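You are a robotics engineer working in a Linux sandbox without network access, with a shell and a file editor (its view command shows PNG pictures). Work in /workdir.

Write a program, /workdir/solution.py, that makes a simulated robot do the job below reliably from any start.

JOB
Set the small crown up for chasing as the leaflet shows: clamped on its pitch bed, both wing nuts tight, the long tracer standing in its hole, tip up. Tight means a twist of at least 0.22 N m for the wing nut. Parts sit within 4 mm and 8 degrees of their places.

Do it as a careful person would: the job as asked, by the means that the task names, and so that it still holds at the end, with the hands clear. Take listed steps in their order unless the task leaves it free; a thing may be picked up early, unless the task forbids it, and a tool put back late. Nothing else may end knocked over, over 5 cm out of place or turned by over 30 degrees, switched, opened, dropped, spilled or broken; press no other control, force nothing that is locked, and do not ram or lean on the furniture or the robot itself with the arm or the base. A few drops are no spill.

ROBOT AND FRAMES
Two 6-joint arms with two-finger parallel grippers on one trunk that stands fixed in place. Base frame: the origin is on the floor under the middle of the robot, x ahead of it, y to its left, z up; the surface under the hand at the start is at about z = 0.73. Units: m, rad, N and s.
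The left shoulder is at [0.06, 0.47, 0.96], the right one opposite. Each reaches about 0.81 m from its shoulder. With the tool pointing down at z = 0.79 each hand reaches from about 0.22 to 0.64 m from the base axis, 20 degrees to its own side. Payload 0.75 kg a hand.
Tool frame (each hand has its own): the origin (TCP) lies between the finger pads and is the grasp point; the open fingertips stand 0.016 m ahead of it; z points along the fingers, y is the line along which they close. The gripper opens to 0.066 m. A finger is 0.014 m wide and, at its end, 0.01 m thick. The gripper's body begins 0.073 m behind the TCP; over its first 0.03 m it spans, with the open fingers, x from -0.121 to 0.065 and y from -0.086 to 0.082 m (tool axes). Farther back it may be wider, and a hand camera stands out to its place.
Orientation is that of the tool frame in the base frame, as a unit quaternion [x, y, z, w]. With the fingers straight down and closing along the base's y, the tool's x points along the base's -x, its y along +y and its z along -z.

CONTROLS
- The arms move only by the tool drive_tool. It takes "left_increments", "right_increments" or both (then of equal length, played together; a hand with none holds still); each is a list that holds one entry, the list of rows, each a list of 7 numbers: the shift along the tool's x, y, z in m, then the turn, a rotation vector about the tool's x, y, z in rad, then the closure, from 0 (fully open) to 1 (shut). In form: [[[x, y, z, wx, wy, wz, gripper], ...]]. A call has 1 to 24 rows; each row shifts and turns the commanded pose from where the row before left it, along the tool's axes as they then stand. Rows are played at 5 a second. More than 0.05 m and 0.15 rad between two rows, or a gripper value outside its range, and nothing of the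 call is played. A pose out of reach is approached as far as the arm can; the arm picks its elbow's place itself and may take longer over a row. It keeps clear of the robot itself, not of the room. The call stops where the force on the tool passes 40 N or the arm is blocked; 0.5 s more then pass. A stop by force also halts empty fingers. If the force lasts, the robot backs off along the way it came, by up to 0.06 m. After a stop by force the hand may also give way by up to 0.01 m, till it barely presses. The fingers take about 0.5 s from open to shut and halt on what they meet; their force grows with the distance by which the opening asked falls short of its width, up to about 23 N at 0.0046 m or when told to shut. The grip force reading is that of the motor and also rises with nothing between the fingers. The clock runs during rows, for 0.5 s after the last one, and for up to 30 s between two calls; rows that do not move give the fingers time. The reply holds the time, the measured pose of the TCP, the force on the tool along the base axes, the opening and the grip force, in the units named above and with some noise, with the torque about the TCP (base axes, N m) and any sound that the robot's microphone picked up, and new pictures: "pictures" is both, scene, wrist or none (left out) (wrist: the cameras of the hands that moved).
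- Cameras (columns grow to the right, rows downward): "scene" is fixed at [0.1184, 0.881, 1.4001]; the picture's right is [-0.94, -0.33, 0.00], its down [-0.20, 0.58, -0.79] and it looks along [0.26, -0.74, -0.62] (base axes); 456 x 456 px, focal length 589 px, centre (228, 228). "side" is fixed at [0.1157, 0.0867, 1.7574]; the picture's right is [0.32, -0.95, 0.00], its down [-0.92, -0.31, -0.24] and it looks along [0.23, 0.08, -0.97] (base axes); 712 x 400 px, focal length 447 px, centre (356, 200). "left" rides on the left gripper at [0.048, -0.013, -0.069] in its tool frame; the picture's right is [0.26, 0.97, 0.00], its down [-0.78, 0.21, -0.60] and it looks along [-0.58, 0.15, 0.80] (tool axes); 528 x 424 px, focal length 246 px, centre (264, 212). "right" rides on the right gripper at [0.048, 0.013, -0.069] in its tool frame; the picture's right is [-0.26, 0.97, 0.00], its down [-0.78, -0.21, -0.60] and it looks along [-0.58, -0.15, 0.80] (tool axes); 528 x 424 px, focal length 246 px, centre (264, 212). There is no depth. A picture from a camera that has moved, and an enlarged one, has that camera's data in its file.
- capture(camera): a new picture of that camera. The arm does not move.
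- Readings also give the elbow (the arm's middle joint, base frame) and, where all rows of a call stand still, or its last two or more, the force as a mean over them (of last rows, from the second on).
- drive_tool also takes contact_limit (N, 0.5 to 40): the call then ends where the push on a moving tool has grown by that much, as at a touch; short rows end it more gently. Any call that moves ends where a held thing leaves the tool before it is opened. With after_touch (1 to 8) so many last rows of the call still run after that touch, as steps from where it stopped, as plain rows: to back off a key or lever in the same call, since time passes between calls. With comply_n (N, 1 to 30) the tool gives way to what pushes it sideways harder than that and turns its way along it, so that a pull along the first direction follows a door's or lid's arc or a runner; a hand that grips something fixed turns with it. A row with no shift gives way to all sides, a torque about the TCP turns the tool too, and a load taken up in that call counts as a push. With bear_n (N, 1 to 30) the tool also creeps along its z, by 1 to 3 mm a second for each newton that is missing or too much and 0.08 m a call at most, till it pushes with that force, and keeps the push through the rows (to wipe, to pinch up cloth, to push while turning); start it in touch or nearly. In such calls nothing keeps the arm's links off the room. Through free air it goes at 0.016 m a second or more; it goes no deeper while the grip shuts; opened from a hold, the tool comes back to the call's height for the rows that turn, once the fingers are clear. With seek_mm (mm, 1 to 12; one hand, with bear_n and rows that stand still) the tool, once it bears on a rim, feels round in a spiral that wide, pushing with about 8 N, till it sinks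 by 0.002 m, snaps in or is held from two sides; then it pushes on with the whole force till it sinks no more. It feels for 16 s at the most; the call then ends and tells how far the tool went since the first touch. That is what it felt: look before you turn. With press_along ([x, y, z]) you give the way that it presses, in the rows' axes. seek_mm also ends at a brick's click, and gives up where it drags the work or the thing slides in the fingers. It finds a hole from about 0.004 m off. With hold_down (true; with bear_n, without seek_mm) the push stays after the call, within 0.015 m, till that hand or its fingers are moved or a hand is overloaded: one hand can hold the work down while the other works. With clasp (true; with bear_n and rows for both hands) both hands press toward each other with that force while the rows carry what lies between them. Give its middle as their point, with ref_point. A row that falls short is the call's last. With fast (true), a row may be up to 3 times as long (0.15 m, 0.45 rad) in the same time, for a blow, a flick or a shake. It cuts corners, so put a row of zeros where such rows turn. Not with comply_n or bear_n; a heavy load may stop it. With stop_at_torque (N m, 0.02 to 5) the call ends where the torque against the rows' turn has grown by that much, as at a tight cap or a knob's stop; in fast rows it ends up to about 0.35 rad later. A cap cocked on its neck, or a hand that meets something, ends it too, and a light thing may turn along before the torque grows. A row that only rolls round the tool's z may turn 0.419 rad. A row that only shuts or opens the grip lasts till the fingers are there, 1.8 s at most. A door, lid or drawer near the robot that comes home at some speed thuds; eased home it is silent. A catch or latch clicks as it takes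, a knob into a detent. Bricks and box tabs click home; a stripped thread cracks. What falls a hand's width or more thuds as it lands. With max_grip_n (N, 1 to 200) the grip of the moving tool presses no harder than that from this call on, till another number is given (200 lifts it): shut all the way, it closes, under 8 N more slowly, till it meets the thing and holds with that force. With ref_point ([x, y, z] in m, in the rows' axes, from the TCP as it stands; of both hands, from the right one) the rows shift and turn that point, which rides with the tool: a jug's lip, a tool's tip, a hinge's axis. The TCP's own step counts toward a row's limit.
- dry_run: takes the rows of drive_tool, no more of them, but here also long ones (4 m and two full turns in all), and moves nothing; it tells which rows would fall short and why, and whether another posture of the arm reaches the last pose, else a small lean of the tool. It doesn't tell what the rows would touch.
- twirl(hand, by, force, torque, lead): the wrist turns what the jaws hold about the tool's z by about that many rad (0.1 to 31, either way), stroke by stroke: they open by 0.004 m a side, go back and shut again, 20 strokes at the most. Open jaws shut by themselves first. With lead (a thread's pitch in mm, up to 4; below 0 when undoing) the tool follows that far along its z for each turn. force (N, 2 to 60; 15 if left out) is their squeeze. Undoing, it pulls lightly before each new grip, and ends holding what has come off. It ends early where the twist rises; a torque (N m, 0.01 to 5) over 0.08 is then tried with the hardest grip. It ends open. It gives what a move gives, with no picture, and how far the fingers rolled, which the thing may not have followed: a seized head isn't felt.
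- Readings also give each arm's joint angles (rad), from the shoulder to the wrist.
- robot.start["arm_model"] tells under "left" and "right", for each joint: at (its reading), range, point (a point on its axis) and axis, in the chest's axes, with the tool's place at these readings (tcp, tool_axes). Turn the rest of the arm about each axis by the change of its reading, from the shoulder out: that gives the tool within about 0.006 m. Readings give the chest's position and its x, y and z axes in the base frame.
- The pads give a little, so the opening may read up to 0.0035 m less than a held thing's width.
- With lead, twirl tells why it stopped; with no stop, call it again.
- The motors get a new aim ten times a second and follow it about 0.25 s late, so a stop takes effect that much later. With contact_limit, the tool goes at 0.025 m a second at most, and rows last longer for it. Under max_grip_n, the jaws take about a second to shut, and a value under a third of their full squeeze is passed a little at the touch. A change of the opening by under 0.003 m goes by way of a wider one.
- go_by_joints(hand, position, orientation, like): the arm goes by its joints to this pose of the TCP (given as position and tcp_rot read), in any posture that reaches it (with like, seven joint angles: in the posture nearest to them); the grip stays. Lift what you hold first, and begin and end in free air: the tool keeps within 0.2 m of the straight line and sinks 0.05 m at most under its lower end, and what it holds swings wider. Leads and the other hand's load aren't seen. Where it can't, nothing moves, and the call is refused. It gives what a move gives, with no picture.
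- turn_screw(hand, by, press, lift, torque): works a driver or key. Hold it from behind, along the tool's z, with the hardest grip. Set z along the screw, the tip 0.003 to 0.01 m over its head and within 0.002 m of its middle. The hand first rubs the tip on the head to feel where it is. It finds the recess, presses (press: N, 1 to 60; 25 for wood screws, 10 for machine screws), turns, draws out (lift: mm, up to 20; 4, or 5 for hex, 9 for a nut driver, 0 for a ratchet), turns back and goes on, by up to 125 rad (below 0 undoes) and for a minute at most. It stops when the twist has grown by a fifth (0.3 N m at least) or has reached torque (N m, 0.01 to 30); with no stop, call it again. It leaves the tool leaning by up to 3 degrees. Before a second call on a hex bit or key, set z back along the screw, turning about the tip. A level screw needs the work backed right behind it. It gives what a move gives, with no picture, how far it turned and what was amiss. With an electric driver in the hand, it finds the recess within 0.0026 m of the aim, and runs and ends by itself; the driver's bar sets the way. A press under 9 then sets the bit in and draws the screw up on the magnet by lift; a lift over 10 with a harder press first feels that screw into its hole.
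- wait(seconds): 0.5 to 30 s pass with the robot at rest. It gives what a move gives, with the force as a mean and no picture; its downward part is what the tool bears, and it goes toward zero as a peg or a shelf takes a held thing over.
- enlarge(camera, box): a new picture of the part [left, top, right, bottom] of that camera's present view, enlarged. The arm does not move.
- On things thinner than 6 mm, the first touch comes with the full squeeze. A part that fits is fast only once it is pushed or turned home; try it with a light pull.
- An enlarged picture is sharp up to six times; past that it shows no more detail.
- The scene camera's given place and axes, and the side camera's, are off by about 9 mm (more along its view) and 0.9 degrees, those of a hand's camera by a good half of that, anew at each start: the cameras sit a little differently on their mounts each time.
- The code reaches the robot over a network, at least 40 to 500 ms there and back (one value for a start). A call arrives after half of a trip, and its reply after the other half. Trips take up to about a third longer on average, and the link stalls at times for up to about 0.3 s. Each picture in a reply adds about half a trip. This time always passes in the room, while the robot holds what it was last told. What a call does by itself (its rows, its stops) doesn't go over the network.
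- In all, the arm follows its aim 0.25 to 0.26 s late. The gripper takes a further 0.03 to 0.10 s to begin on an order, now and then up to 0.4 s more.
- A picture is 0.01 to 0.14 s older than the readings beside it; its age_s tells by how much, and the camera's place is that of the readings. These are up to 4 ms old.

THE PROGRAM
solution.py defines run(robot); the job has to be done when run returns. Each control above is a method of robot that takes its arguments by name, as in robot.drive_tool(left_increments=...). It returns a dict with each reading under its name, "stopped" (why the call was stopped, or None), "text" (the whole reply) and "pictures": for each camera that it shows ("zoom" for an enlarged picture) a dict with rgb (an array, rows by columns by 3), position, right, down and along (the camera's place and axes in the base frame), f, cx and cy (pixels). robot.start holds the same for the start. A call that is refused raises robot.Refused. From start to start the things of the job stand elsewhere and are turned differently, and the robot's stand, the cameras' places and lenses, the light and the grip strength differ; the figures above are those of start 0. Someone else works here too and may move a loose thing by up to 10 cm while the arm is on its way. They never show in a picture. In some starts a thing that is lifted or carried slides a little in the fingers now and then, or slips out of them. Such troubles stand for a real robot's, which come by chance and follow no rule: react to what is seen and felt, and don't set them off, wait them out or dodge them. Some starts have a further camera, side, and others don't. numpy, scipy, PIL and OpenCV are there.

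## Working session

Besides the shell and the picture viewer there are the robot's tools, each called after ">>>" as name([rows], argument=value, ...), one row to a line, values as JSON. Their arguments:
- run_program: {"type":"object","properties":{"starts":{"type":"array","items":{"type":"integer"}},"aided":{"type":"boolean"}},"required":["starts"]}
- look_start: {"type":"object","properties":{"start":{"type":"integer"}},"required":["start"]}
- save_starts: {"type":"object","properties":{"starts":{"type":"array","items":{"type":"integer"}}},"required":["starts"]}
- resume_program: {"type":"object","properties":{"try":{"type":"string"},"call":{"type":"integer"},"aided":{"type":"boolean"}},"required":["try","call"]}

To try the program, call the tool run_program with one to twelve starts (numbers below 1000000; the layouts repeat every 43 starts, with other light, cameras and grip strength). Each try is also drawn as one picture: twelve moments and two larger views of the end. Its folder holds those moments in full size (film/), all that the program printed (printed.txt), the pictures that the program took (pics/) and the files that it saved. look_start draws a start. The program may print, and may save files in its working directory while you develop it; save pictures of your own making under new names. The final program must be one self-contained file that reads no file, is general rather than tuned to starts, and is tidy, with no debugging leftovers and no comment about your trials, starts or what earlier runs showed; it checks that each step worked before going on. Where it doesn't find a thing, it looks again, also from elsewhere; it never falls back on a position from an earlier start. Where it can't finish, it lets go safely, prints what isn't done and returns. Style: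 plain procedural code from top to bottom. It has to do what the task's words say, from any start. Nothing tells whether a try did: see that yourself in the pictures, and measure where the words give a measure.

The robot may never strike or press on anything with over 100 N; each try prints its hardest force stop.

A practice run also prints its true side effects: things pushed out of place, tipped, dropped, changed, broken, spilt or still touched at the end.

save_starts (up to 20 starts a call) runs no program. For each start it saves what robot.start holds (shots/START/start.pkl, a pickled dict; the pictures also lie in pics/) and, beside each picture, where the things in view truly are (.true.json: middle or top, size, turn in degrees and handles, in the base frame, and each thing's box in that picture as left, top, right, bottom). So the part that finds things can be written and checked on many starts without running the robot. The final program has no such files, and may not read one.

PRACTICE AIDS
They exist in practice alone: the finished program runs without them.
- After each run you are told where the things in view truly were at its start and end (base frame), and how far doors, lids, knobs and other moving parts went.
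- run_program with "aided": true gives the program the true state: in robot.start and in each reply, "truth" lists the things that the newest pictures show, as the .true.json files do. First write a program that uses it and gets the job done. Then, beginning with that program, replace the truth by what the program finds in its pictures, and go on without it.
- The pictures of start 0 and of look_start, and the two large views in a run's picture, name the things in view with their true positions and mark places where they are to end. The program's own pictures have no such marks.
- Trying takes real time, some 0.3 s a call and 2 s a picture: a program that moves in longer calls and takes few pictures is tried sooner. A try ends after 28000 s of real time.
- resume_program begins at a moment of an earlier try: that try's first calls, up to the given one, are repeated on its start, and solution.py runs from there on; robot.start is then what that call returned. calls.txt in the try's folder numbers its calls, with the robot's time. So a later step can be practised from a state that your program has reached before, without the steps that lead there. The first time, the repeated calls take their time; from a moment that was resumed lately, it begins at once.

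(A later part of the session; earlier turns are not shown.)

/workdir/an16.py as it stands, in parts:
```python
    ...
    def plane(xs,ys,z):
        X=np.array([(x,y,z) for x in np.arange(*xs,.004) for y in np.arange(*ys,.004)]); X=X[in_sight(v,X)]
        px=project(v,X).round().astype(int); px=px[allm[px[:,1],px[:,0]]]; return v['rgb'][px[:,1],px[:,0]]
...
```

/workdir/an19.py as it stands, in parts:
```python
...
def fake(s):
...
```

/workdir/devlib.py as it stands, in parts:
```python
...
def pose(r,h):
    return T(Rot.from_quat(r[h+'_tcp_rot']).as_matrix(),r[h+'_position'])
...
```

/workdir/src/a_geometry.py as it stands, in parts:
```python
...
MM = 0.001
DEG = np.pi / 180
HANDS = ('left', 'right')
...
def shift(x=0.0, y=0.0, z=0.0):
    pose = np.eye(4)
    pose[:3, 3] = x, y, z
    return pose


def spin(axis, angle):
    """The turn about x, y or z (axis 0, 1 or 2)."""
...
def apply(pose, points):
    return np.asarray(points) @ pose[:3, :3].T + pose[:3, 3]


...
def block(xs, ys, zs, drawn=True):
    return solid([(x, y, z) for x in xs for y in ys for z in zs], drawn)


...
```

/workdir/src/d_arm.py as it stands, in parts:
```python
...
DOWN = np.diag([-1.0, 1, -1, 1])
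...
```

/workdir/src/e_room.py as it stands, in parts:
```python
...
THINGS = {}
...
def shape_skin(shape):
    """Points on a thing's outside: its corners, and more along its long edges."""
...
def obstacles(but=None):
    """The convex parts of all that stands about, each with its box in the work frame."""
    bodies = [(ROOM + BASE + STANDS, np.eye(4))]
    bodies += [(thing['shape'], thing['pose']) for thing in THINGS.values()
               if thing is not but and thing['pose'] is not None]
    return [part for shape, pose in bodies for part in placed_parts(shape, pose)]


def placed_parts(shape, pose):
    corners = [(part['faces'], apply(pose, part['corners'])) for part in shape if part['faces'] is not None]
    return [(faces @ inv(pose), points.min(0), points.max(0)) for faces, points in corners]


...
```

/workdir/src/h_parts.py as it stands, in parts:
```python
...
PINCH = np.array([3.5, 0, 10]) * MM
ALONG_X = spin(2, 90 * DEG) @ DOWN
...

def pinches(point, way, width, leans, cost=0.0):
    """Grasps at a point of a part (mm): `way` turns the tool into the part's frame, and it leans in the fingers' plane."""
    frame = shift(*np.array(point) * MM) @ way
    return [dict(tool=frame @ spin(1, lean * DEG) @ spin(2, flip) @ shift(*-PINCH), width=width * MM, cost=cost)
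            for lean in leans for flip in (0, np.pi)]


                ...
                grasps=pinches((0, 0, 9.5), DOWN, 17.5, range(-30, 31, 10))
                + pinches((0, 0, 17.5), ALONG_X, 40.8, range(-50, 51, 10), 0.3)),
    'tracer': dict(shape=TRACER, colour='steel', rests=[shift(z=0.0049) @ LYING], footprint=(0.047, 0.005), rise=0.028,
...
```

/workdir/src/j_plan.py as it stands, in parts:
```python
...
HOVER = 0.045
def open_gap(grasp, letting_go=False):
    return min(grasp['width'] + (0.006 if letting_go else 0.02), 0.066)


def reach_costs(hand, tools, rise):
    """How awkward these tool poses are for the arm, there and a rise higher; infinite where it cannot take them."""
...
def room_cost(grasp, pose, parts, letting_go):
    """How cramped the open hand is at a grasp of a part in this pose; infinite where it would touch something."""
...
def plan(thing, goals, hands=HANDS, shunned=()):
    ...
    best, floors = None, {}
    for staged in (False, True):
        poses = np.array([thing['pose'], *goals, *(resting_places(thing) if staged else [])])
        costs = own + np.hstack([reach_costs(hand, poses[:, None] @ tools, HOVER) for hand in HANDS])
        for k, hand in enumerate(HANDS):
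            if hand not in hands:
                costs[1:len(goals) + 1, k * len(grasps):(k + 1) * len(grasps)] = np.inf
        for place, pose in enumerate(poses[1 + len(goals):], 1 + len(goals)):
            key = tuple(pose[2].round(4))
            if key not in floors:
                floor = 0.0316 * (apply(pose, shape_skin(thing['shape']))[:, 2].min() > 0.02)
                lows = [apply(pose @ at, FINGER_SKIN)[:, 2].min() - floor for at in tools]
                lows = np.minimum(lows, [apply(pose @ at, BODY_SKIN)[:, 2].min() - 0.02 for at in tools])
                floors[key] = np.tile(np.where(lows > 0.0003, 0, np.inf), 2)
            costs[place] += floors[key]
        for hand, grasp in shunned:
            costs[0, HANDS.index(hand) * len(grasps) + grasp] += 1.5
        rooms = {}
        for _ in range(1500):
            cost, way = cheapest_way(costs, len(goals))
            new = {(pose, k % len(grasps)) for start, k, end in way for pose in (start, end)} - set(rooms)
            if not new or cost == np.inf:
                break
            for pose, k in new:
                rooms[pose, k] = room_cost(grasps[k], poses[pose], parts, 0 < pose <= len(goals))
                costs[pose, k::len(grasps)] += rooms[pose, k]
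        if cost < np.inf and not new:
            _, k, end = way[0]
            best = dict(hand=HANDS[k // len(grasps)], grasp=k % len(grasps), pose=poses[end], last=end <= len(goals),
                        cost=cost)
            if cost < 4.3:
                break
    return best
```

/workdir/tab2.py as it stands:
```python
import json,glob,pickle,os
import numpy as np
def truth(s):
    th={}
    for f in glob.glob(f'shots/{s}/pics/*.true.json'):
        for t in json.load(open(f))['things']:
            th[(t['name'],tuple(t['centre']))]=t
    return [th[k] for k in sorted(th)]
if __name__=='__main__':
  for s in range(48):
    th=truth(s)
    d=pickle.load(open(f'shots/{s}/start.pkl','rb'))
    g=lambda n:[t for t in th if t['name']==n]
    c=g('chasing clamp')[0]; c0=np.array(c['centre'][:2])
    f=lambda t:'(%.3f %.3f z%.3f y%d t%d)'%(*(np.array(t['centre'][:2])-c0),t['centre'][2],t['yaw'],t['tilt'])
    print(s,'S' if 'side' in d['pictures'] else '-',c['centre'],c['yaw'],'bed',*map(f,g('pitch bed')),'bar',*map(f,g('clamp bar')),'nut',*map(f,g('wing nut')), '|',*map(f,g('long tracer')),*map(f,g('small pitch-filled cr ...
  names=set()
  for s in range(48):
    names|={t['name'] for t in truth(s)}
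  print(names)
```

>>> resume_program(try="012_start42", call=122, aided=true)

```text
start 42: the program ran to its end; ended at 682 s after 402 calls; force stops 0; side effects: none; picture: runs/026_start42/film.png
truly, at the start (base frame, m): pitch bed middle [0.489, 0.282, 0.76], turned -31.0 degrees; small pitch-filled crown middle [0.377, 0.197, 0.78], turned 0.0 degrees; clamp bar middle [0.437, -0.238, 0.761], turned -90.0 degrees; long tracer middle [0.55, -0.333, 0.764], turned -90.0 degrees; wing nut middle [0.504, -0.415, 0.756], turned -112.0 degrees; wing nut middle [0.613, -0.181, 0.756], turned 146.0 degrees; chasing clamp middle [0.417, -0.048, 0.807], turned -90.0 degrees; grey work board middle [0.452, -0.048, 0.747], turned -90.0 degrees
truly, at the end (base frame, m): pitch bed middle [0.418, -0.024, 0.784], turned -90.0 degrees; small pitch-filled crown middle [0.417, -0.029, 0.815], turned 0.0 degrees; clamp bar middle [0.417, -0.002, 0.852], turned -90.0 degrees; long tracer middle [0.549, -0.333, 0.764], turned -90.0 degrees; wing nut middle [0.485, -0.002, 0.871], turned 26.0 degrees; wing nut middle [0.349, -0.002, 0.871], turned 51.0 degrees; chasing clamp middle [0.417, -0.048, 0.807], turned -90.0 degrees; grey work board middle [0.452, -0.048, 0.747], turned -90.0 degrees; blue name plate middle [0.417, 0.455, 0.766], turned -90.0 degrees; leaflet middle [0.77, -0.046, 0.863], turned -93.0 degrees; red name plate middle [0.465, 0.455, 0.766], turned -90.0 degrees; plate block middle [0.465, 0.455, 0.74], turned -90.0 degrees; yellow name plate middle [0.513, 0.455, 0.766], turned -90.0 degrees; blue checked cloth middle [0.504, 0.631, 0.747]; divider middle [0.665, 0.428, 0.768], turned -90.0 degrees
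1.01]
  settle 1 [-1.2  1.3  0.7]
stroke 10 True tw 0.08 -> -0.12 [9.0, 8.6, 0.9] 0.0228 [ 68.8  46.9 127. ]
   expect yaw 107
   nut [ 68.5  45.9 116.3] [ -0.3   0.5 104.2] score 0.63
    truth nut [ 68.  46. 127.] yaw -76.0 tilt 0
    truth nut [-68.  46. 126.] yaw 51.0 tilt 0
lean 16.0 [ 0.82  0.96  0.62  0.    1.32 -1.  ]
  settle 0 [ 0.8 -0.9  0.9]
stroke 11 True tw -0.04 -> -0.08 [9.7, 9.8, 1.2] 0.0232 [ 69.   46.8 126.2]
   expect yaw 106
   nut [ 68.3  45.8 115.3] [ -0.5   0.5 104.9] score 0.60
    truth nut [ 68.  46. 126.] yaw 105.0 tilt 0
    truth nut [-68.  46. 126.] yaw 51.0 tilt 0
lean 16.0 [ 0.82  0.96  0.62  0.    1.32 -1.01]
  settle 2 [0.3 1.  0.4]
      cmd 1.85 q5 1.813 tw -0.22 [9.2, 4.8, -0.1] 0.0232 [ 78.4  37.3 138.4] 
      cmd 2.00 q5 1.963 tw -0.21 [-4.7, -10.5, -3.1] 0.0231 [ 79.7  34.3 138. ] 
      cmd 2.30 q5 2.269 tw -0.21 [-2.6, -8.6, -2.5] 0.0227 [ 82.5  31.1 137.9] 
      cmd 2.45 q5 2.424 tw -0.21 [2.6, -4.2, -0.9] 0.0225 [ 83.5  29.5 138. ] 
stroke 12 True tw -0.04 -> -0.18 [11.1, 5.7, 1.2] 0.0219 [ 83.3  31.8 138.5]
   expect yaw 105
   nut [ 68.2  45.7 115.8] [-0.  -0.3 76.2] score 0.36
    truth nut [ 68.  46. 126.] yaw 48.0 tilt 0
    truth nut [-68.  46. 126.] yaw 51.0 tilt 0
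lean 16.0 [ 0.82  0.96  0.62  0.    1.32 -1.01]
  settle 1 [0.5 0.1 0.7]
      cmd 1.10 q5 1.061 tw -0.31 [0.9, 2.3, 0.4] 0.0234 [ 66.5  44.9 123.9] 
      cmd 1.25 q5 1.201 tw -0.50 [0.2, -1.3, 1.1] 0.0244 [ 66.3  45.2 124.1] 
      cmd 1.40 q5 1.340 tw -1.11 [-4.0, -6.0, -1.9] 0.0267 [ 67.2  45.5 124.7] 
stroke 13 False tw 0.06 -> -1.11 [-4.0, -6.0, -1.9] 0.0267 [ 67.2  45.5 124.7]
pper_force: 0.1
left_joint angles: [0.131, -0.37, 0.0, 1.981, 0.016, 1.44, 0.134]
left_elbow: [0.0045, 0.4758, 1.2612]
right_position: [0.4851, -0.0094, 0.8795]
right_tcp_rot: [0.251, 0.961, 0.101, 0.057]
right_force: [-4.0, -6.0, -1.9]
right_torque: [-0.38, -0.33, 1.02]
right_finger_gap: 0.0267
right_gripper_force: 9.5
right_joint angles: [0.827, 0.967, 0.0, 0.627, -0.005, 1.314, 1.34]
right_elbow: [0.2501, -0.2624, 1.0822]
right joints allow a turn about the tool's z of: [1.571, -4.363]
chest position: [-0.0001, -0.0001, 0.9602]
chest axes: [[1.0, 0.0, 0.0], [0.0, 1.0, 0.0], [0.0, 0.0, 1.0]]
   expect yaw 193
   nut [ 68.   46.  115.4] [  -1.    -0.6 -153. ] score 0.54
    truth nut [ 68.  46. 126.] yaw 26.0 tilt 0
    truth nut [-68.  46. 126.] yaw 51.0 tilt 0
lean 16.0 [ 0.82  0.96  0.62  0.    1.32 -1.  ]
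  settle 2 [ 1.5 -1.8 -0.7]
CK nut1 call 524 t 681.9
```

```bash
cd /workdir; cat runs/026_start42/printed.txt | cut -c1-260 | head -150
```

```text
nut2 ('right', np.int64(28), '[-68.   46.  122.5] [ 0.  0. 75.]', np.True_)
  settle 1 [-0.4  0.7  2.4]
  settle 5 [-0.6  0.7 -0. ]
  held True moved [-0.3  0.4 -0. ] [ 0.5 -0.1  0.2] score 0.78 gap 0.0398 at [ 194.8 -136.9   38.4] [  0.5  -0.1 146.4]
    truth nut [ 195. -136.   49.] yaw 146.0 tilt 0
  sight right True [ 0.1 -0.  -0.   0.1  0.1  0.1]
  held True moved [ 0.  -0.   0.2] [-0. -0.  0.] score 0.76 gap 0.0398 at [-70.2  44.4 163.3] [ 0.4  0.7 75.1]
    truth nut [-70.  45. 173.] yaw 75.0 tilt 1
  lower 0.3 -0.1 16.9 | -0.0 -0.5 13.5 | -0.5 -1.2 9.1 | -0.8 -0.4 5.8 | -0.7 -0.2 5.6 | -0.5 -0.1 5.6 F [0.9, 3.7, 13.2]
  held True moved [-0.   0.   0.8] [ 0.1 -0.4 -0.2] score 0.75 gap 0.0398 at [-68.2  45.8 123.9] [ 0.2  0.1 75.4]
    truth nut [-68.  46. 133.] yaw 75.0 tilt 0
  letgo at [-68.2  45.8 123.9] [ 0.2  0.1 75.4] F [0.9, 3.7, 13.2]
   nut [-68.1  46.1 123.9] [ 0.1  0.1 75.4] score 0.71
    truth nut [-68.  46. 133.] yaw 75.0 tilt 0
lean 0.0 [ 1.01  0.8   0.89 -0.    1.49 -1.66]
  settle 3 [ 0.3  0.2 -0.3]
start #158 t248 [-67.9  46.1 148.5] [-0.3 -0.  75.7] F [0.0, -0.7, -3.1] T [0.07, -0.08, 0.1] gap 0.0534 0.0
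CK nut2on call 158 t 248.5
stroke 0 True tw -0.06 -> -0.07 [7.0, 8.5, -1.1] 0.0228 [-67.5  45.6 138.1]
   expect yaw 115
   nut [-67.8  45.7 123.3] [ -0.2   0.1 120.9] score 0.68
    truth nut [-68.  46. 133.] yaw -59.0 tilt 0
lean 0.0 [ 1.01  0.8   0.88 -0.    1.5  -0.99]
  settle 2 [-0.5  0.6  1.5]
stroke 1 True tw -0.09 -> -0.10 [3.6, 5.2, 2.3] 0.0232 [-68.4  46.6 131.4]
stroke 2 True tw 0.08 -> -0.11 [-3.9, -7.4, -0.8] 0.0231 [-68.8  46.2 130.9]
stroke 3 True tw 0.08 -> -0.08 [-0.2, -0.6, -0.1] 0.0233 [-67.8  45.6 130. ]
   expect yaw 115
   nut [-67.7  45.6 121.9] [ -0.1  -0.2 117.2] score 0.44
    truth nut [-68.  46. 131.] yaw 123.0 tilt 0
lean 0.0 [ 1.01  0.8   0.89 -0.    1.49 -0.99]
  settle 0 [0.4 0.6 1.8]
stroke 4 True tw 0.13 -> -0.11 [0.6, -0.3, 0.3] 0.0232 [-67.7  45.8 130.4]
stroke 5 True tw 0.09 -> -0.11 [-6.0, -8.0, -0.1] 0.0235 [-68.1  46.1 129.9]
stroke 6 True tw 0.08 -> -0.10 [1.6, 1.2, 0.4] 0.0228 [-67.7  45.7 129.9]
   expect yaw 115
   nut [-67.7  45.7 119.8] [  0.   -0.2 119.6] score 0.46
    truth nut [-68.  46. 129.] yaw -58.0 tilt 0
lean 0.0 [ 1.01  0.8   0.89 -0.    1.49 -1.  ]
  settle 0 [0.8 0.1 2.4]
stroke 7 True tw 0.09 -> -0.11 [-0.2, -1.4, -1.0] 0.0231 [-68.8  46.7 130.2]
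stroke 8 True tw 0.11 -> -0.09 [1.1, 1.7, -0.1] 0.0232 [-69.   47.2 130. ]
CK nut2near call 202 t 322.6
stroke 9 True tw 0.07 -> -0.07 [6.5, 11.3, 2.4] 0.0229 [-69.2  47.6 129.6]
   expect yaw 115
   nut [-68.   45.7 117.9] [ -0.3   0.1 122.3] score 0.68
    truth nut [-68.  46. 127.] yaw 122.0 tilt 0
lean 0.0 [ 1.01  0.8   0.9  -0.    1.48 -0.99]
  settle 2 [-0.3  0.7  0.7]
stroke 10 True tw -0.10 -> -0.08 [5.5, 7.8, -0.4] 0.023 [-68.   45.7 133.6]
   expect yaw 115
   nut [-67.7  45.6 117.1] [ -0.2  -0.1 120.3] score 0.68
    truth nut [-68.  46. 127.] yaw -60.0 tilt 0
lean 0.0 [ 1.01  0.8   0.9  -0.    1.48 -1.  ]
  settle 2 [ 1.1 -0.1  0.6]
stroke 11 True tw -0.10 -> -0.10 [-2.4, -2.2, 1.2] 0.0228 [-67.1  45.8 126.9]
   expect yaw 116
   nut [-67.7  45.6 116.6] [ -0.2  -0.  120.9] score 0.67
    truth nut [-68.  46. 126.] yaw 121.0 tilt 0
lean 0.0 [ 1.01  0.8   0.9  -0.    1.48 -1.  ]
  settle 1 [-1.2  0.7  2.1]
      cmd 0.65 q5 0.628 tw -0.21 [5.3, 7.2, 0.0] 0.0236 [-68.   45.5 127.2] 
      cmd 0.80 q5 0.773 tw -0.32 [4.5, 6.4, 0.0] 0.0238 [-68.2  45.5 127.2] 
      cmd 0.95 q5 0.918 tw -0.45 [5.3, 6.8, -2.0] 0.024 [-68.2  45.5 127.2] 
      cmd 1.10 q5 1.063 tw -0.65 [5.3, 7.9, -1.8] 0.0248 [-68.2  45.7 127.3] 
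stroke 12 False tw 0.08 -> -0.65 [5.3, 7.9, -1.8] 0.0248 [-68.2  45.7 127.3]
ripper_force: 0.0
left_joint angles: [0.131, -0.37, 0.0, 1.981, 0.016, 1.44, 0.134]
left_elbow: [0.0045, 0.4758, 1.2612]
right_position: [0.3527, -0.0084, 0.8846]
right_tcp_rot: [0.028, 0.999, -0.02, -0.009]
right_force: [5.3, 7.9, -1.8]
right_torque: [-0.13, 0.16, 0.65]
right_finger_gap: 0.0248
right_gripper_force: 4.2
right_joint angles: [1.007, 0.806, 0.0, 0.899, -0.003, 1.478, 1.063]
right_elbow: [0.1988, -0.2539, 1.1244]
right joints allow a turn about the tool's z of: [1.92, -4.014]
chest position: [-0.0001, -0.0001, 0.9602]
chest axes: [[1.0, 0.0, 0.0], [0.0, 1.0, 0.0], [0.0, 0.0, 1.0]]
   expect yaw 220
   nut [-67.9  46.  116.1] [  -0.8    0.  -128.6] score 0.60
    truth nut [-68.  46. 126.] yaw 51.0 tilt 0
lean 0.0 [ 1.01  0.8   0.9  -0.    1.48 -1.  ]
  settle 1 [ 0.2 -1.2 -0.5]
CK nut2 call 309 t 427.6
nut1 ('right', np.int64(2), '[ 68.   46.  122.5] [ 0.  0. 45.]', np.True_)
  settle 1 [-0.1 -1.   0.5]
  settle 6 [-2.1 -1.1 -1.6]
  held True moved [-0.3  0.3  0.6] [ 0.6  0.4 -0.2] score 0.69 gap 0.0156 at [  86.9 -366.4   40.9] [  -1.4    0.4 -111.7]
    truth nut [  87. -366.   53.] yaw -112.0 tilt 1
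    truth nut [-68.  46. 126.] yaw 51.0 tilt 0
  sight right False [0. 0. 0. 0. 0. 0.]
  held True moved [ 0.1 -0.  -0. ] [ 0.  -0.1 -0. ] score 0.69 gap 0.0156 at [ 63.7  47.6 163.1] [ 0.1  0.5 45.5]
    truth nut [ 64.  48. 173.] yaw 45.0 tilt 0
    truth nut [-68.  46. 126.] yaw 51.0 tilt 0
  lower 0.3 -0.7 19.3 | 0.3 -0.5 16.5 | 0.4 -0.8 13.9 | 1.0 -0.7 9.9 | -0.4 -0.7 4.5 | -0.3 -0.5 4.4 | -0.3 -0.5 4.4 F [3.5, 2.8, 10.5]
  held True moved [0.1 0.  0.4] [-0.2  0.4 -0.7] score 0.70 gap 0.0154 at [ 67.7  45.6 123. ] [-0.1  0.4 45.7]
    truth nut [ 68.  46. 133.] yaw 46.0 tilt 0
    truth nut [-68.  46. 126.] yaw 51.0 tilt 0
  letgo at [ 67.7  45.6 123. ] [-0.1  0.4 45.7] F [3.5, 2.8, 10.5]
   nut [ 67.8  45.4 123.3] [-0.1  0.5 45.8] score 0.70
    truth nut [ 68.  46. 133.] yaw 46.0 tilt 0
    truth nut [-68.  46. 126.] yaw 51.0 tilt 0
lean 18.0 [0.82 0.91 0.71 0.   1.24 0.04]
  settle 2 [-1.1 -0.4 -1.2]
start #344 t469 [ 66.5  44.1 145.7] [  0.4 -18.3  46.7] F [-8.8, -10.0, 0.8] T [-0.04, 0.01, -0.09] gap 0.0544 0.1
CK nut1on call 344 t 469.0
stroke 0 True tw -0.06 -> -0.11 [-7.3, -8.1, 1.3] 0.0232 [ 68.8  47.3 133.7]
   expect yaw 106
   nut [ 68.4  45.5 122.4] [ -0.3   0.5 103.9] score 0.63
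    truth nut [ 68.  46. 133.] yaw -76.0 tilt 0
    truth nut [-68.  46. 126.] yaw 51.0 tilt 0
lean 18.0 [ 0.82  0.91  0.71  0.    1.24 -1.01]
  settle 0 [ 0.1 -1.7  1. ]
stroke 1 True tw 0.06 -> -0.09 [-0.5, -0.8, 1.4] 0.0225 [ 69.   46.5 132.6]
stroke 2 True tw 0.07 -> -0.13 [7.3, 7.7, 2.1] 0.0231 [ 68.9  47.3 131. ]
stroke 3 True tw -0.04 -> -0.14 [-2.8, -2.0, 0.6] 0.0234 [ 68.8  46.8 131.3]
   expect yaw 106
   nut [ 68.4  45.5 120.9] [ -0.4   0.5 103.6] score 0.64
    truth nut [ 68.  46. 131.] yaw 104.0 tilt 0
    truth nut [-68.  46. 126.] yaw 51.0 tilt 0
lean 18.0 [ 0.82  0.91  0.72  0.    1.24 -1.  ]
  settle 0 [-0.9 -1.2  1.6]
stroke 4 True tw 0.07 -> -0.11 [-11.7, -13.0, -3.5] 0.0229 [ 69.2  46.3 130.6]
stroke 5 True tw 0.09 -> -0.10 [-9.1, -11.3, -0.3] 0.0232 [ 69.1  45.9 130.4]
stroke 6 True tw 0.06 -> -0.14 [-6.2, -7.5, -3.1] 0.0205 [ 67.9  49.7 130.7]
   expect yaw 106
   nut [ 68.4  45.4 118.8] [ -0.3   0.6 102.5] score 0.63
    truth nut [ 68.  46. 129.] yaw -77.0 tilt 0
    truth nut [-68.  46. 126.] yaw 51.0 tilt 0
lean 18.0 [ 0.82  0.91  0.72  0.    1.23 -1.  ]
  settle 1 [ 0.8 -1.7  0.2]
stroke 7 True tw 0.11 -> -0.10 [10.2, 11.0, -0.5] 0.0232 [ 69.3  45.5 131. ]
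stroke 8 True tw 0.05 -> -0.16 [5.3, 4.9, -0.7] 0.0231 [ 68.9  45.  132.1]
CK nut1near call 387 t 546.0
stroke 9 True tw 0.03 -> -0.15 [-5.6, -6.0, -1.7] 0.023 [ 68.3  45.4 136.8]
   expect yaw 106
   nut [ 68.4  45.6 116.8] [ -0.4   0.6 108.7] score 0.63
    truth nut [ 68.  46. 127.] yaw 109.0 tilt 0
    truth nut [-68.  46. 126.] yaw 51.0 tilt 0
lean 16.0 [ 0.82  0.96  0.62  0.    1.32 -1.01]
  settle 1 [-1.2  1.3  0.7]
stroke 10 True tw 0.08 -> -0.12 [9.0, 8.6, 0.9] 0.0228 [ 68.8  46.9 127. ]
   expect yaw 107
   nut [ 68.5  45.9 116.3] [ -0.3   0.5 104.2] score 0.63
    truth nut [ 68.  46. 127.] yaw -76.0 tilt 0
    truth nut [-68.  46. 126.] yaw 51.0 tilt 0
lean 16.0 [ 0.82  0.96  0.62  0.    1.32 -1.  ]
  settle 0 [ 0.8 -0.9  0.9]
```

```bash
cd /workdir
python3 - <<'EOF'
p='/workdir/src/j_plan.py'; s=open(p).read()
old=s[s.index("            key = tuple(pose[2].round(4))"):s.index("            costs[place] += floors[key]")]
new='''            key = tuple(pose[2].round(4))
            if key not in floors:
                top = 0.0316 * (apply(pose, shape_skin(thing['shape']))[:, 2].min() > 0.02)
                floor = placed_parts([block((-900, 900), (-900, 900), (-90, 0))], shift(z=top))
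                floors[key] = np.tile([room_cost(grasp, pose, floor, False) for grasp in grasps], 2)
'''
s=s.replace(old,new)
s=s.replace('''                rooms[pose, k] = room_cost(grasps[k], poses[pose], parts, 0 < pose <= len(goals))
                costs[pose, k::len(grasps)] += rooms[pose, k]''','''                rooms[pose, k] = room_cost(grasps[k], poses[pose], parts, 0 < pose <= len(goals))
                counted = floors[tuple(poses[pose][2].round(4))][k] if pose > len(goals) else 0
                costs[pose, k::len(grasps)] += max(rooms[pose, k] - counted, 0)''')
open(p,'w').write(s)
p='/workdir/src/h_parts.py'; s=open(p).read()
s=s.replace('''                + pinches((0, 0, 17.5), ALONG_X, 40.8, range(-50, 51, 10), 0.3)),''','''                + pinches((0, 0, 17.5), ALONG_X, 40.8, range(-40, 41, 10), 0.3)
                + pinches((0, 2.5, 17.5), ALONG_X, 40.8, range(-110, 111, 10), 0.6)),''')
open(p,'w').write(s)
EOF
OMP_NUM_THREADS=1 python3 an19.py 42 18 19 25 34 0 14
```

```text
42 [0.417, -0.048]
   bed  | l w55 l0>0 c7.0 @[60, 210, 0] | l w55 l40>40 c5.0 2.8s
   crown  | l w57 l10>10 c3.0 0.0s
   bar  | r w24 l10>10 c2.2 0.0s
   nut1  | r w17 l20>20 c2.7 0.1s
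   nut2  | r w40 l20>20 c2.8 0.0s
   tracer  | r w9 l0>0 c8.3 @[-90, -240, 5] | r w9 l40>50 c5.8 3.8s
18 [0.417, -0.048]
   bed  | l w55 l0>0 c7.0 @[60, 210, 0] | l w55 l40>40 c5.0 2.7s
   crown  | l w57 l10>10 c3.0 0.0s
   bar  | r w24 l10>10 c2.2 0.0s
   nut1  | r w17 l20>20 c2.7 0.1s
   nut2  | r w40 l38>60 c6.0 5.3s
   tracer  | r w9 l0>0 c8.3 @[-90, -240, 5] | r w9 l40>50 c5.8 2.9s
19 [0.367, 0.002]
   bed  | l w55 l10>10 c2.4 0.1s
   crown  | l w57 l10>10 c2.9 0.1s
   bar  | r w24 l20>20 c2.5 0.0s
   nut1  NONE 4.9s
   nut2  | r w17 l10>10 c2.1 0.0s
   tracer  | r w9 l0>0 c8.3 @[-90, -210, 5] | r w9 l40>50 c5.8 3.0s
25 [0.417, -0.048]
   bed  | l w55 l0>0 c7.0 @[60, 210, 0] | l w55 l40>40 c5.0 2.4s
   crown  | l w57 l10>10 c3.0 0.0s
   bar  | r w24 l10>10 c2.7 0.0s
   nut1  | r w17 l20>20 c2.7 0.0s
   nut2  | r w40 l38>60 c6.0 5.1s
   tracer  | r w9 l0>0 c8.3 @[-90, -240, 5] | r w9 l40>50 c5.8 2.3s
34 [0.367, -0.098]
   bed  | l w55 l0>0 c5.9 @[60, 210, 0] | r w55 l30>30 c3.9 1.3s
   crown  | l w57 l10>10 c3.3 0.0s
   bar  | r w24 l0>0 c2.0 0.0s
   nut1  | r w40 l48>50 c5.9 5.7s
   nut2  | r w17 l0>0 c2.1 0.0s
   tracer  | r w9 l0>0 c8.3 @[0, -270, 5] | r w9 l40>50 c5.8 3.5s
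0 [0.367, 0.202]
   bed  | l w55 l10>10 c2.4 0.1s
   crown  | l w57 l20>20 c2.5 0.1s
   bar  | l w24 l20>20 c2.6 0.0s
   nut1  | l w40 l0>0 c2.3 0.0s
   nut2  | r w17 l20>20 c5.1 @[-120, -240, 0] | l w17 l0>0 c2.0 2.7s
   tracer  | r w9 l5>5 c8.4 @[-90, -300, 5] | l w9 l40>50 c5.8 3.8s
14 [0.367, 0.202]
   bed  | l w55 l10>10 c3.0 0.2s
   crown  | l w57 l20>20 c2.5 0.1s
   bar  | l w24 l20>20 c2.6 0.0s
   nut1  | l w17 l0>0 c2.1 0.0s
   nut2  NONE 3.5s
   tracer  | r w9 l5>5 c8.4 @[-90, -300, 5] | l w9 l40>50 c5.8 3.2s
```

```bash
cd /workdir; python3 - <<'EOF'
p='/workdir/src/h_parts.py'; s=open(p).read()
s=s.replace('''def pinches(point, way, width, leans, cost=0.0):
    """Grasps at a point of a part (mm): `way` turns the tool into the part's frame, and it leans in the fingers' plane."""
    frame = shift(*np.array(point) * MM) @ way
    return [dict(tool=frame @ spin(1, lean * DEG) @ spin(2, flip) @ shift(*-PINCH), width=width * MM, cost=cost)
            for lean in leans for flip in (0, np.pi)]''','''def pinches(point, way, width, leans, cost=0.0, slack=20):
    """Grasps at a point of a part (mm): `way` turns the tool into the part's frame, and it leans in the fingers' plane."""
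    frame = shift(*np.array(point) * MM) @ way
    return [dict(tool=frame @ spin(1, lean * DEG) @ spin(2, flip) @ shift(*-PINCH), width=width * MM, cost=cost,
                 gap=min(width + slack, 66) * MM) for lean in leans for flip in (0, np.pi)]''')
s=s.replace('''                + pinches((0, 2.5, 17.5), ALONG_X, 40.8, range(-110, 111, 10), 0.6)),''','''                + pinches((0, 2.5, 17.5), ALONG_X, 40.8, range(-110, -29, 10), 0.6, 9)
                + pinches((14, 0, 18), DOWN, 3.8, range(-30, 31, 15), 1.5, 10)
                + pinches((-14, 0, 18), DOWN, 3.8, range(-30, 31, 15), 1.5, 10)),''')
open(p,'w').write(s)
p='/workdir/src/j_plan.py'; s=open(p).read()
s=s.replace('''    return min(grasp['width'] + (0.006 if letting_go else 0.02), 0.066)''','''    return min(grasp['width'] + 0.006, 0.066) if letting_go else grasp['gap']''')
open(p,'w').write(s)
EOF
cat > an33.py <<'EOF'
from an19 import *
s=int(sys.argv[1]); fake(s); t=THINGS[sys.argv[2]]; parts=obstacles(t)
print(t['pose'])
for k,g in enumerate(t['grasps']):
    T=t['pose']@g['tool']; rc=[float(reach_costs(h,T,HOVER)) for h in HANDS]
    print(k,g['width'],'lean %.0f'%(np.arccos(-T[2,2])/DEG),'room %.2f'%room_cost(g,t['pose'],parts,False),np.round(rc,1))
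EOF
OMP_NUM_THREADS=1 python3 an33.py 19 nut1 | tail -42; OMP_NUM_THREADS=1 python3 an19.py 18 19 34 14 | grep -v "bed\|crown\|bar\|tracer"
```

```text
28 0.040799999999999996 lean 68 room inf [inf inf]
29 0.040799999999999996 lean 68 room inf [inf inf]
30 0.040799999999999996 lean 58 room inf [inf 2.3]
31 0.040799999999999996 lean 58 room inf [inf 2.1]
32 0.040799999999999996 lean 152 room inf [inf inf]
33 0.040799999999999996 lean 152 room inf [inf inf]
34 0.040799999999999996 lean 162 room inf [inf inf]
35 0.040799999999999996 lean 162 room inf [inf inf]
36 0.040799999999999996 lean 172 room inf [inf inf]
37 0.040799999999999996 lean 172 room inf [inf inf]
38 0.040799999999999996 lean 178 room inf [inf inf]
39 0.040799999999999996 lean 178 room inf [inf inf]
40 0.040799999999999996 lean 168 room inf [inf inf]
41 0.040799999999999996 lean 168 room inf [inf inf]
42 0.040799999999999996 lean 158 room inf [inf inf]
43 0.040799999999999996 lean 158 room inf [inf inf]
44 0.040799999999999996 lean 148 room inf [inf inf]
45 0.040799999999999996 lean 148 room inf [inf inf]
46 0.040799999999999996 lean 138 room inf [inf inf]
47 0.040799999999999996 lean 138 room inf [inf inf]
48 0.040799999999999996 lean 128 room inf [inf inf]
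49 0.040799999999999996 lean 128 room inf [inf inf]
50 0.0038 lean 97 room inf [inf inf]
51 0.0038 lean 97 room inf [inf inf]
52 0.0038 lean 98 room inf [inf inf]
53 0.0038 lean 98 room inf [inf inf]
54 0.0038 lean 98 room inf [inf inf]
55 0.0038 lean 98 room inf [inf inf]
56 0.0038 lean 98 room inf [inf inf]
57 0.0038 lean 98 room inf [inf inf]
58 0.0038 lean 97 room inf [inf inf]
59 0.0038 lean 97 room inf [inf inf]
60 0.0038 lean 97 room inf [inf inf]
61 0.0038 lean 97 room inf [inf inf]
62 0.0038 lean 98 room inf [inf inf]
63 0.0038 lean 98 room inf [inf inf]
64 0.0038 lean 98 room inf [inf inf]
65 0.0038 lean 98 room inf [inf inf]
66 0.0038 lean 98 room inf [inf inf]
67 0.0038 lean 98 room inf [inf inf]
68 0.0038 lean 97 room inf [inf inf]
69 0.0038 lean 97 room inf [inf inf]
18 [0.417, -0.048]
   nut1  | r w17 l20>20 c2.7 0.1s
   nut2  NONE 4.7s
19 [0.367, 0.002]
   nut1  NONE 4.7s
   nut2  | r w17 l10>10 c2.1 0.0s
34 [0.367, -0.098]
   nut1  NONE 4.2s
   nut2  | r w17 l0>0 c2.1 0.0s
14 [0.367, 0.202]
   nut1  | l w17 l0>0 c2.1 0.0s
   nut2  | r w3 l0>0 c5.6 @[-120, -240, 0] | l w17 l0>0 c2.0 2.1s
```

```bash
cd /workdir; sed -i 's/range(-110, -29, 10), 0.6, 9)/range(30, 121, 10), 0.6, 9)/' src/h_parts.py; OMP_NUM_THREADS=1 python3 an33.py 19 nut1 | sed -n '37,58p'; OMP_NUM_THREADS=1 python3 an19.py 18 19 25 34 | grep -v "bed\|crown\|bar\|tracer"
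```

```text
32 0.040799999999999996 lean 68 room inf [inf inf]
33 0.040799999999999996 lean 68 room inf [inf inf]
34 0.040799999999999996 lean 58 room inf [inf 2.3]
35 0.040799999999999996 lean 58 room inf [inf 2.1]
36 0.040799999999999996 lean 48 room 0.82 [inf 1.5]
37 0.040799999999999996 lean 48 room inf [inf 1.4]
38 0.040799999999999996 lean 38 room 0.90 [inf 0.9]
39 0.040799999999999996 lean 38 room 1.11 [inf 0.9]
40 0.040799999999999996 lean 28 room 1.05 [inf 0.5]
41 0.040799999999999996 lean 28 room 1.22 [inf 0.5]
42 0.040799999999999996 lean 18 room inf [inf 0.2]
43 0.040799999999999996 lean 18 room 1.52 [inf 0.2]
44 0.040799999999999996 lean 8 room inf [inf  0.]
45 0.040799999999999996 lean 8 room inf [inf  0.]
46 0.040799999999999996 lean 2 room inf [inf  0.]
47 0.040799999999999996 lean 2 room inf [inf  0.]
48 0.040799999999999996 lean 12 room inf [inf 0.2]
49 0.040799999999999996 lean 12 room inf [inf 0.2]
50 0.040799999999999996 lean 22 room inf [inf 0.3]
51 0.040799999999999996 lean 22 room inf [inf 0.3]
52 0.0038 lean 97 room inf [inf inf]
53 0.0038 lean 97 room inf [inf inf]
18 [0.417, -0.048]
   nut1  | r w17 l20>20 c2.7 0.0s
   nut2  | r w40 l38>60 c6.0 5.5s
19 [0.367, 0.002]
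   nut1  | r w40 l48>50 c6.5 3.7s
   nut2  | r w17 l10>10 c2.1 0.0s
25 [0.417, -0.048]
   nut1  | r w17 l20>20 c2.7 0.0s
   nut2  | r w40 l38>60 c6.0 4.6s
34 [0.367, -0.098]
   nut1  | r w40 l48>50 c5.9 5.6s
   nut2  | r w17 l0>0 c2.1 0.0s
```

```bash
cd /workdir && ls && ls src exp && cat build.sh && wc -l src/*.py
```

```text
an1.py
an10.py
an11.py
an12.py
an13.py
an14.py
an15.py
an16.py
an17.py
an18.py
an19.py
an2.py
an20.py
an21.py
an22.py
an23.py
an24.py
an25.py
an26.py
an27.py
an28.py
an29.py
an3.py
an30.py
an31.py
an32.py
an33.py
an4.py
an5.py
an6.py
an7.py
an8.py
an9.py
ba.py
build.sh
cams.pkl
col.pkl
cs.pkl
dev.py
devlib.py
exp
exp1.py
exp2.py
fing.pkl
fit0.py
kin.py
mont.py
o.txt
pics
plot.py
refine.py
runs
shots
solution.py
src
start0
tab.py
tab2.py
vis0.py
exp:
aid.py
e1.py
e10.py
e11.py
e12.py
e13.py
e2.py
e3.py
e4.py
e5.py
e6.py
e7.py
e8.py
e9.py
harness.py

src:
a_geometry.py
b_things.py
c_fit.py
d_arm.py
e_room.py
f_move.py
g_look.py
h_parts.py
j_plan.py
k_handle.py
#!/bin/bash
# usage: build.sh [main file]
cd /workdir; cat src/[a-y]_*.py ${@:-src/z_main.py} > solution.py
python3 -c "import ast;ast.parse(open('solution.py').read())" && wc -l solution.py
  147 src/a_geometry.py
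   37 src/b_things.py
   96 src/c_fit.py
  142 src/d_arm.py
   73 src/e_room.py
  172 src/f_move.py
  193 src/g_look.py
   46 src/h_parts.py
  111 src/j_plan.py
   87 src/k_handle.py
 1104 total
```

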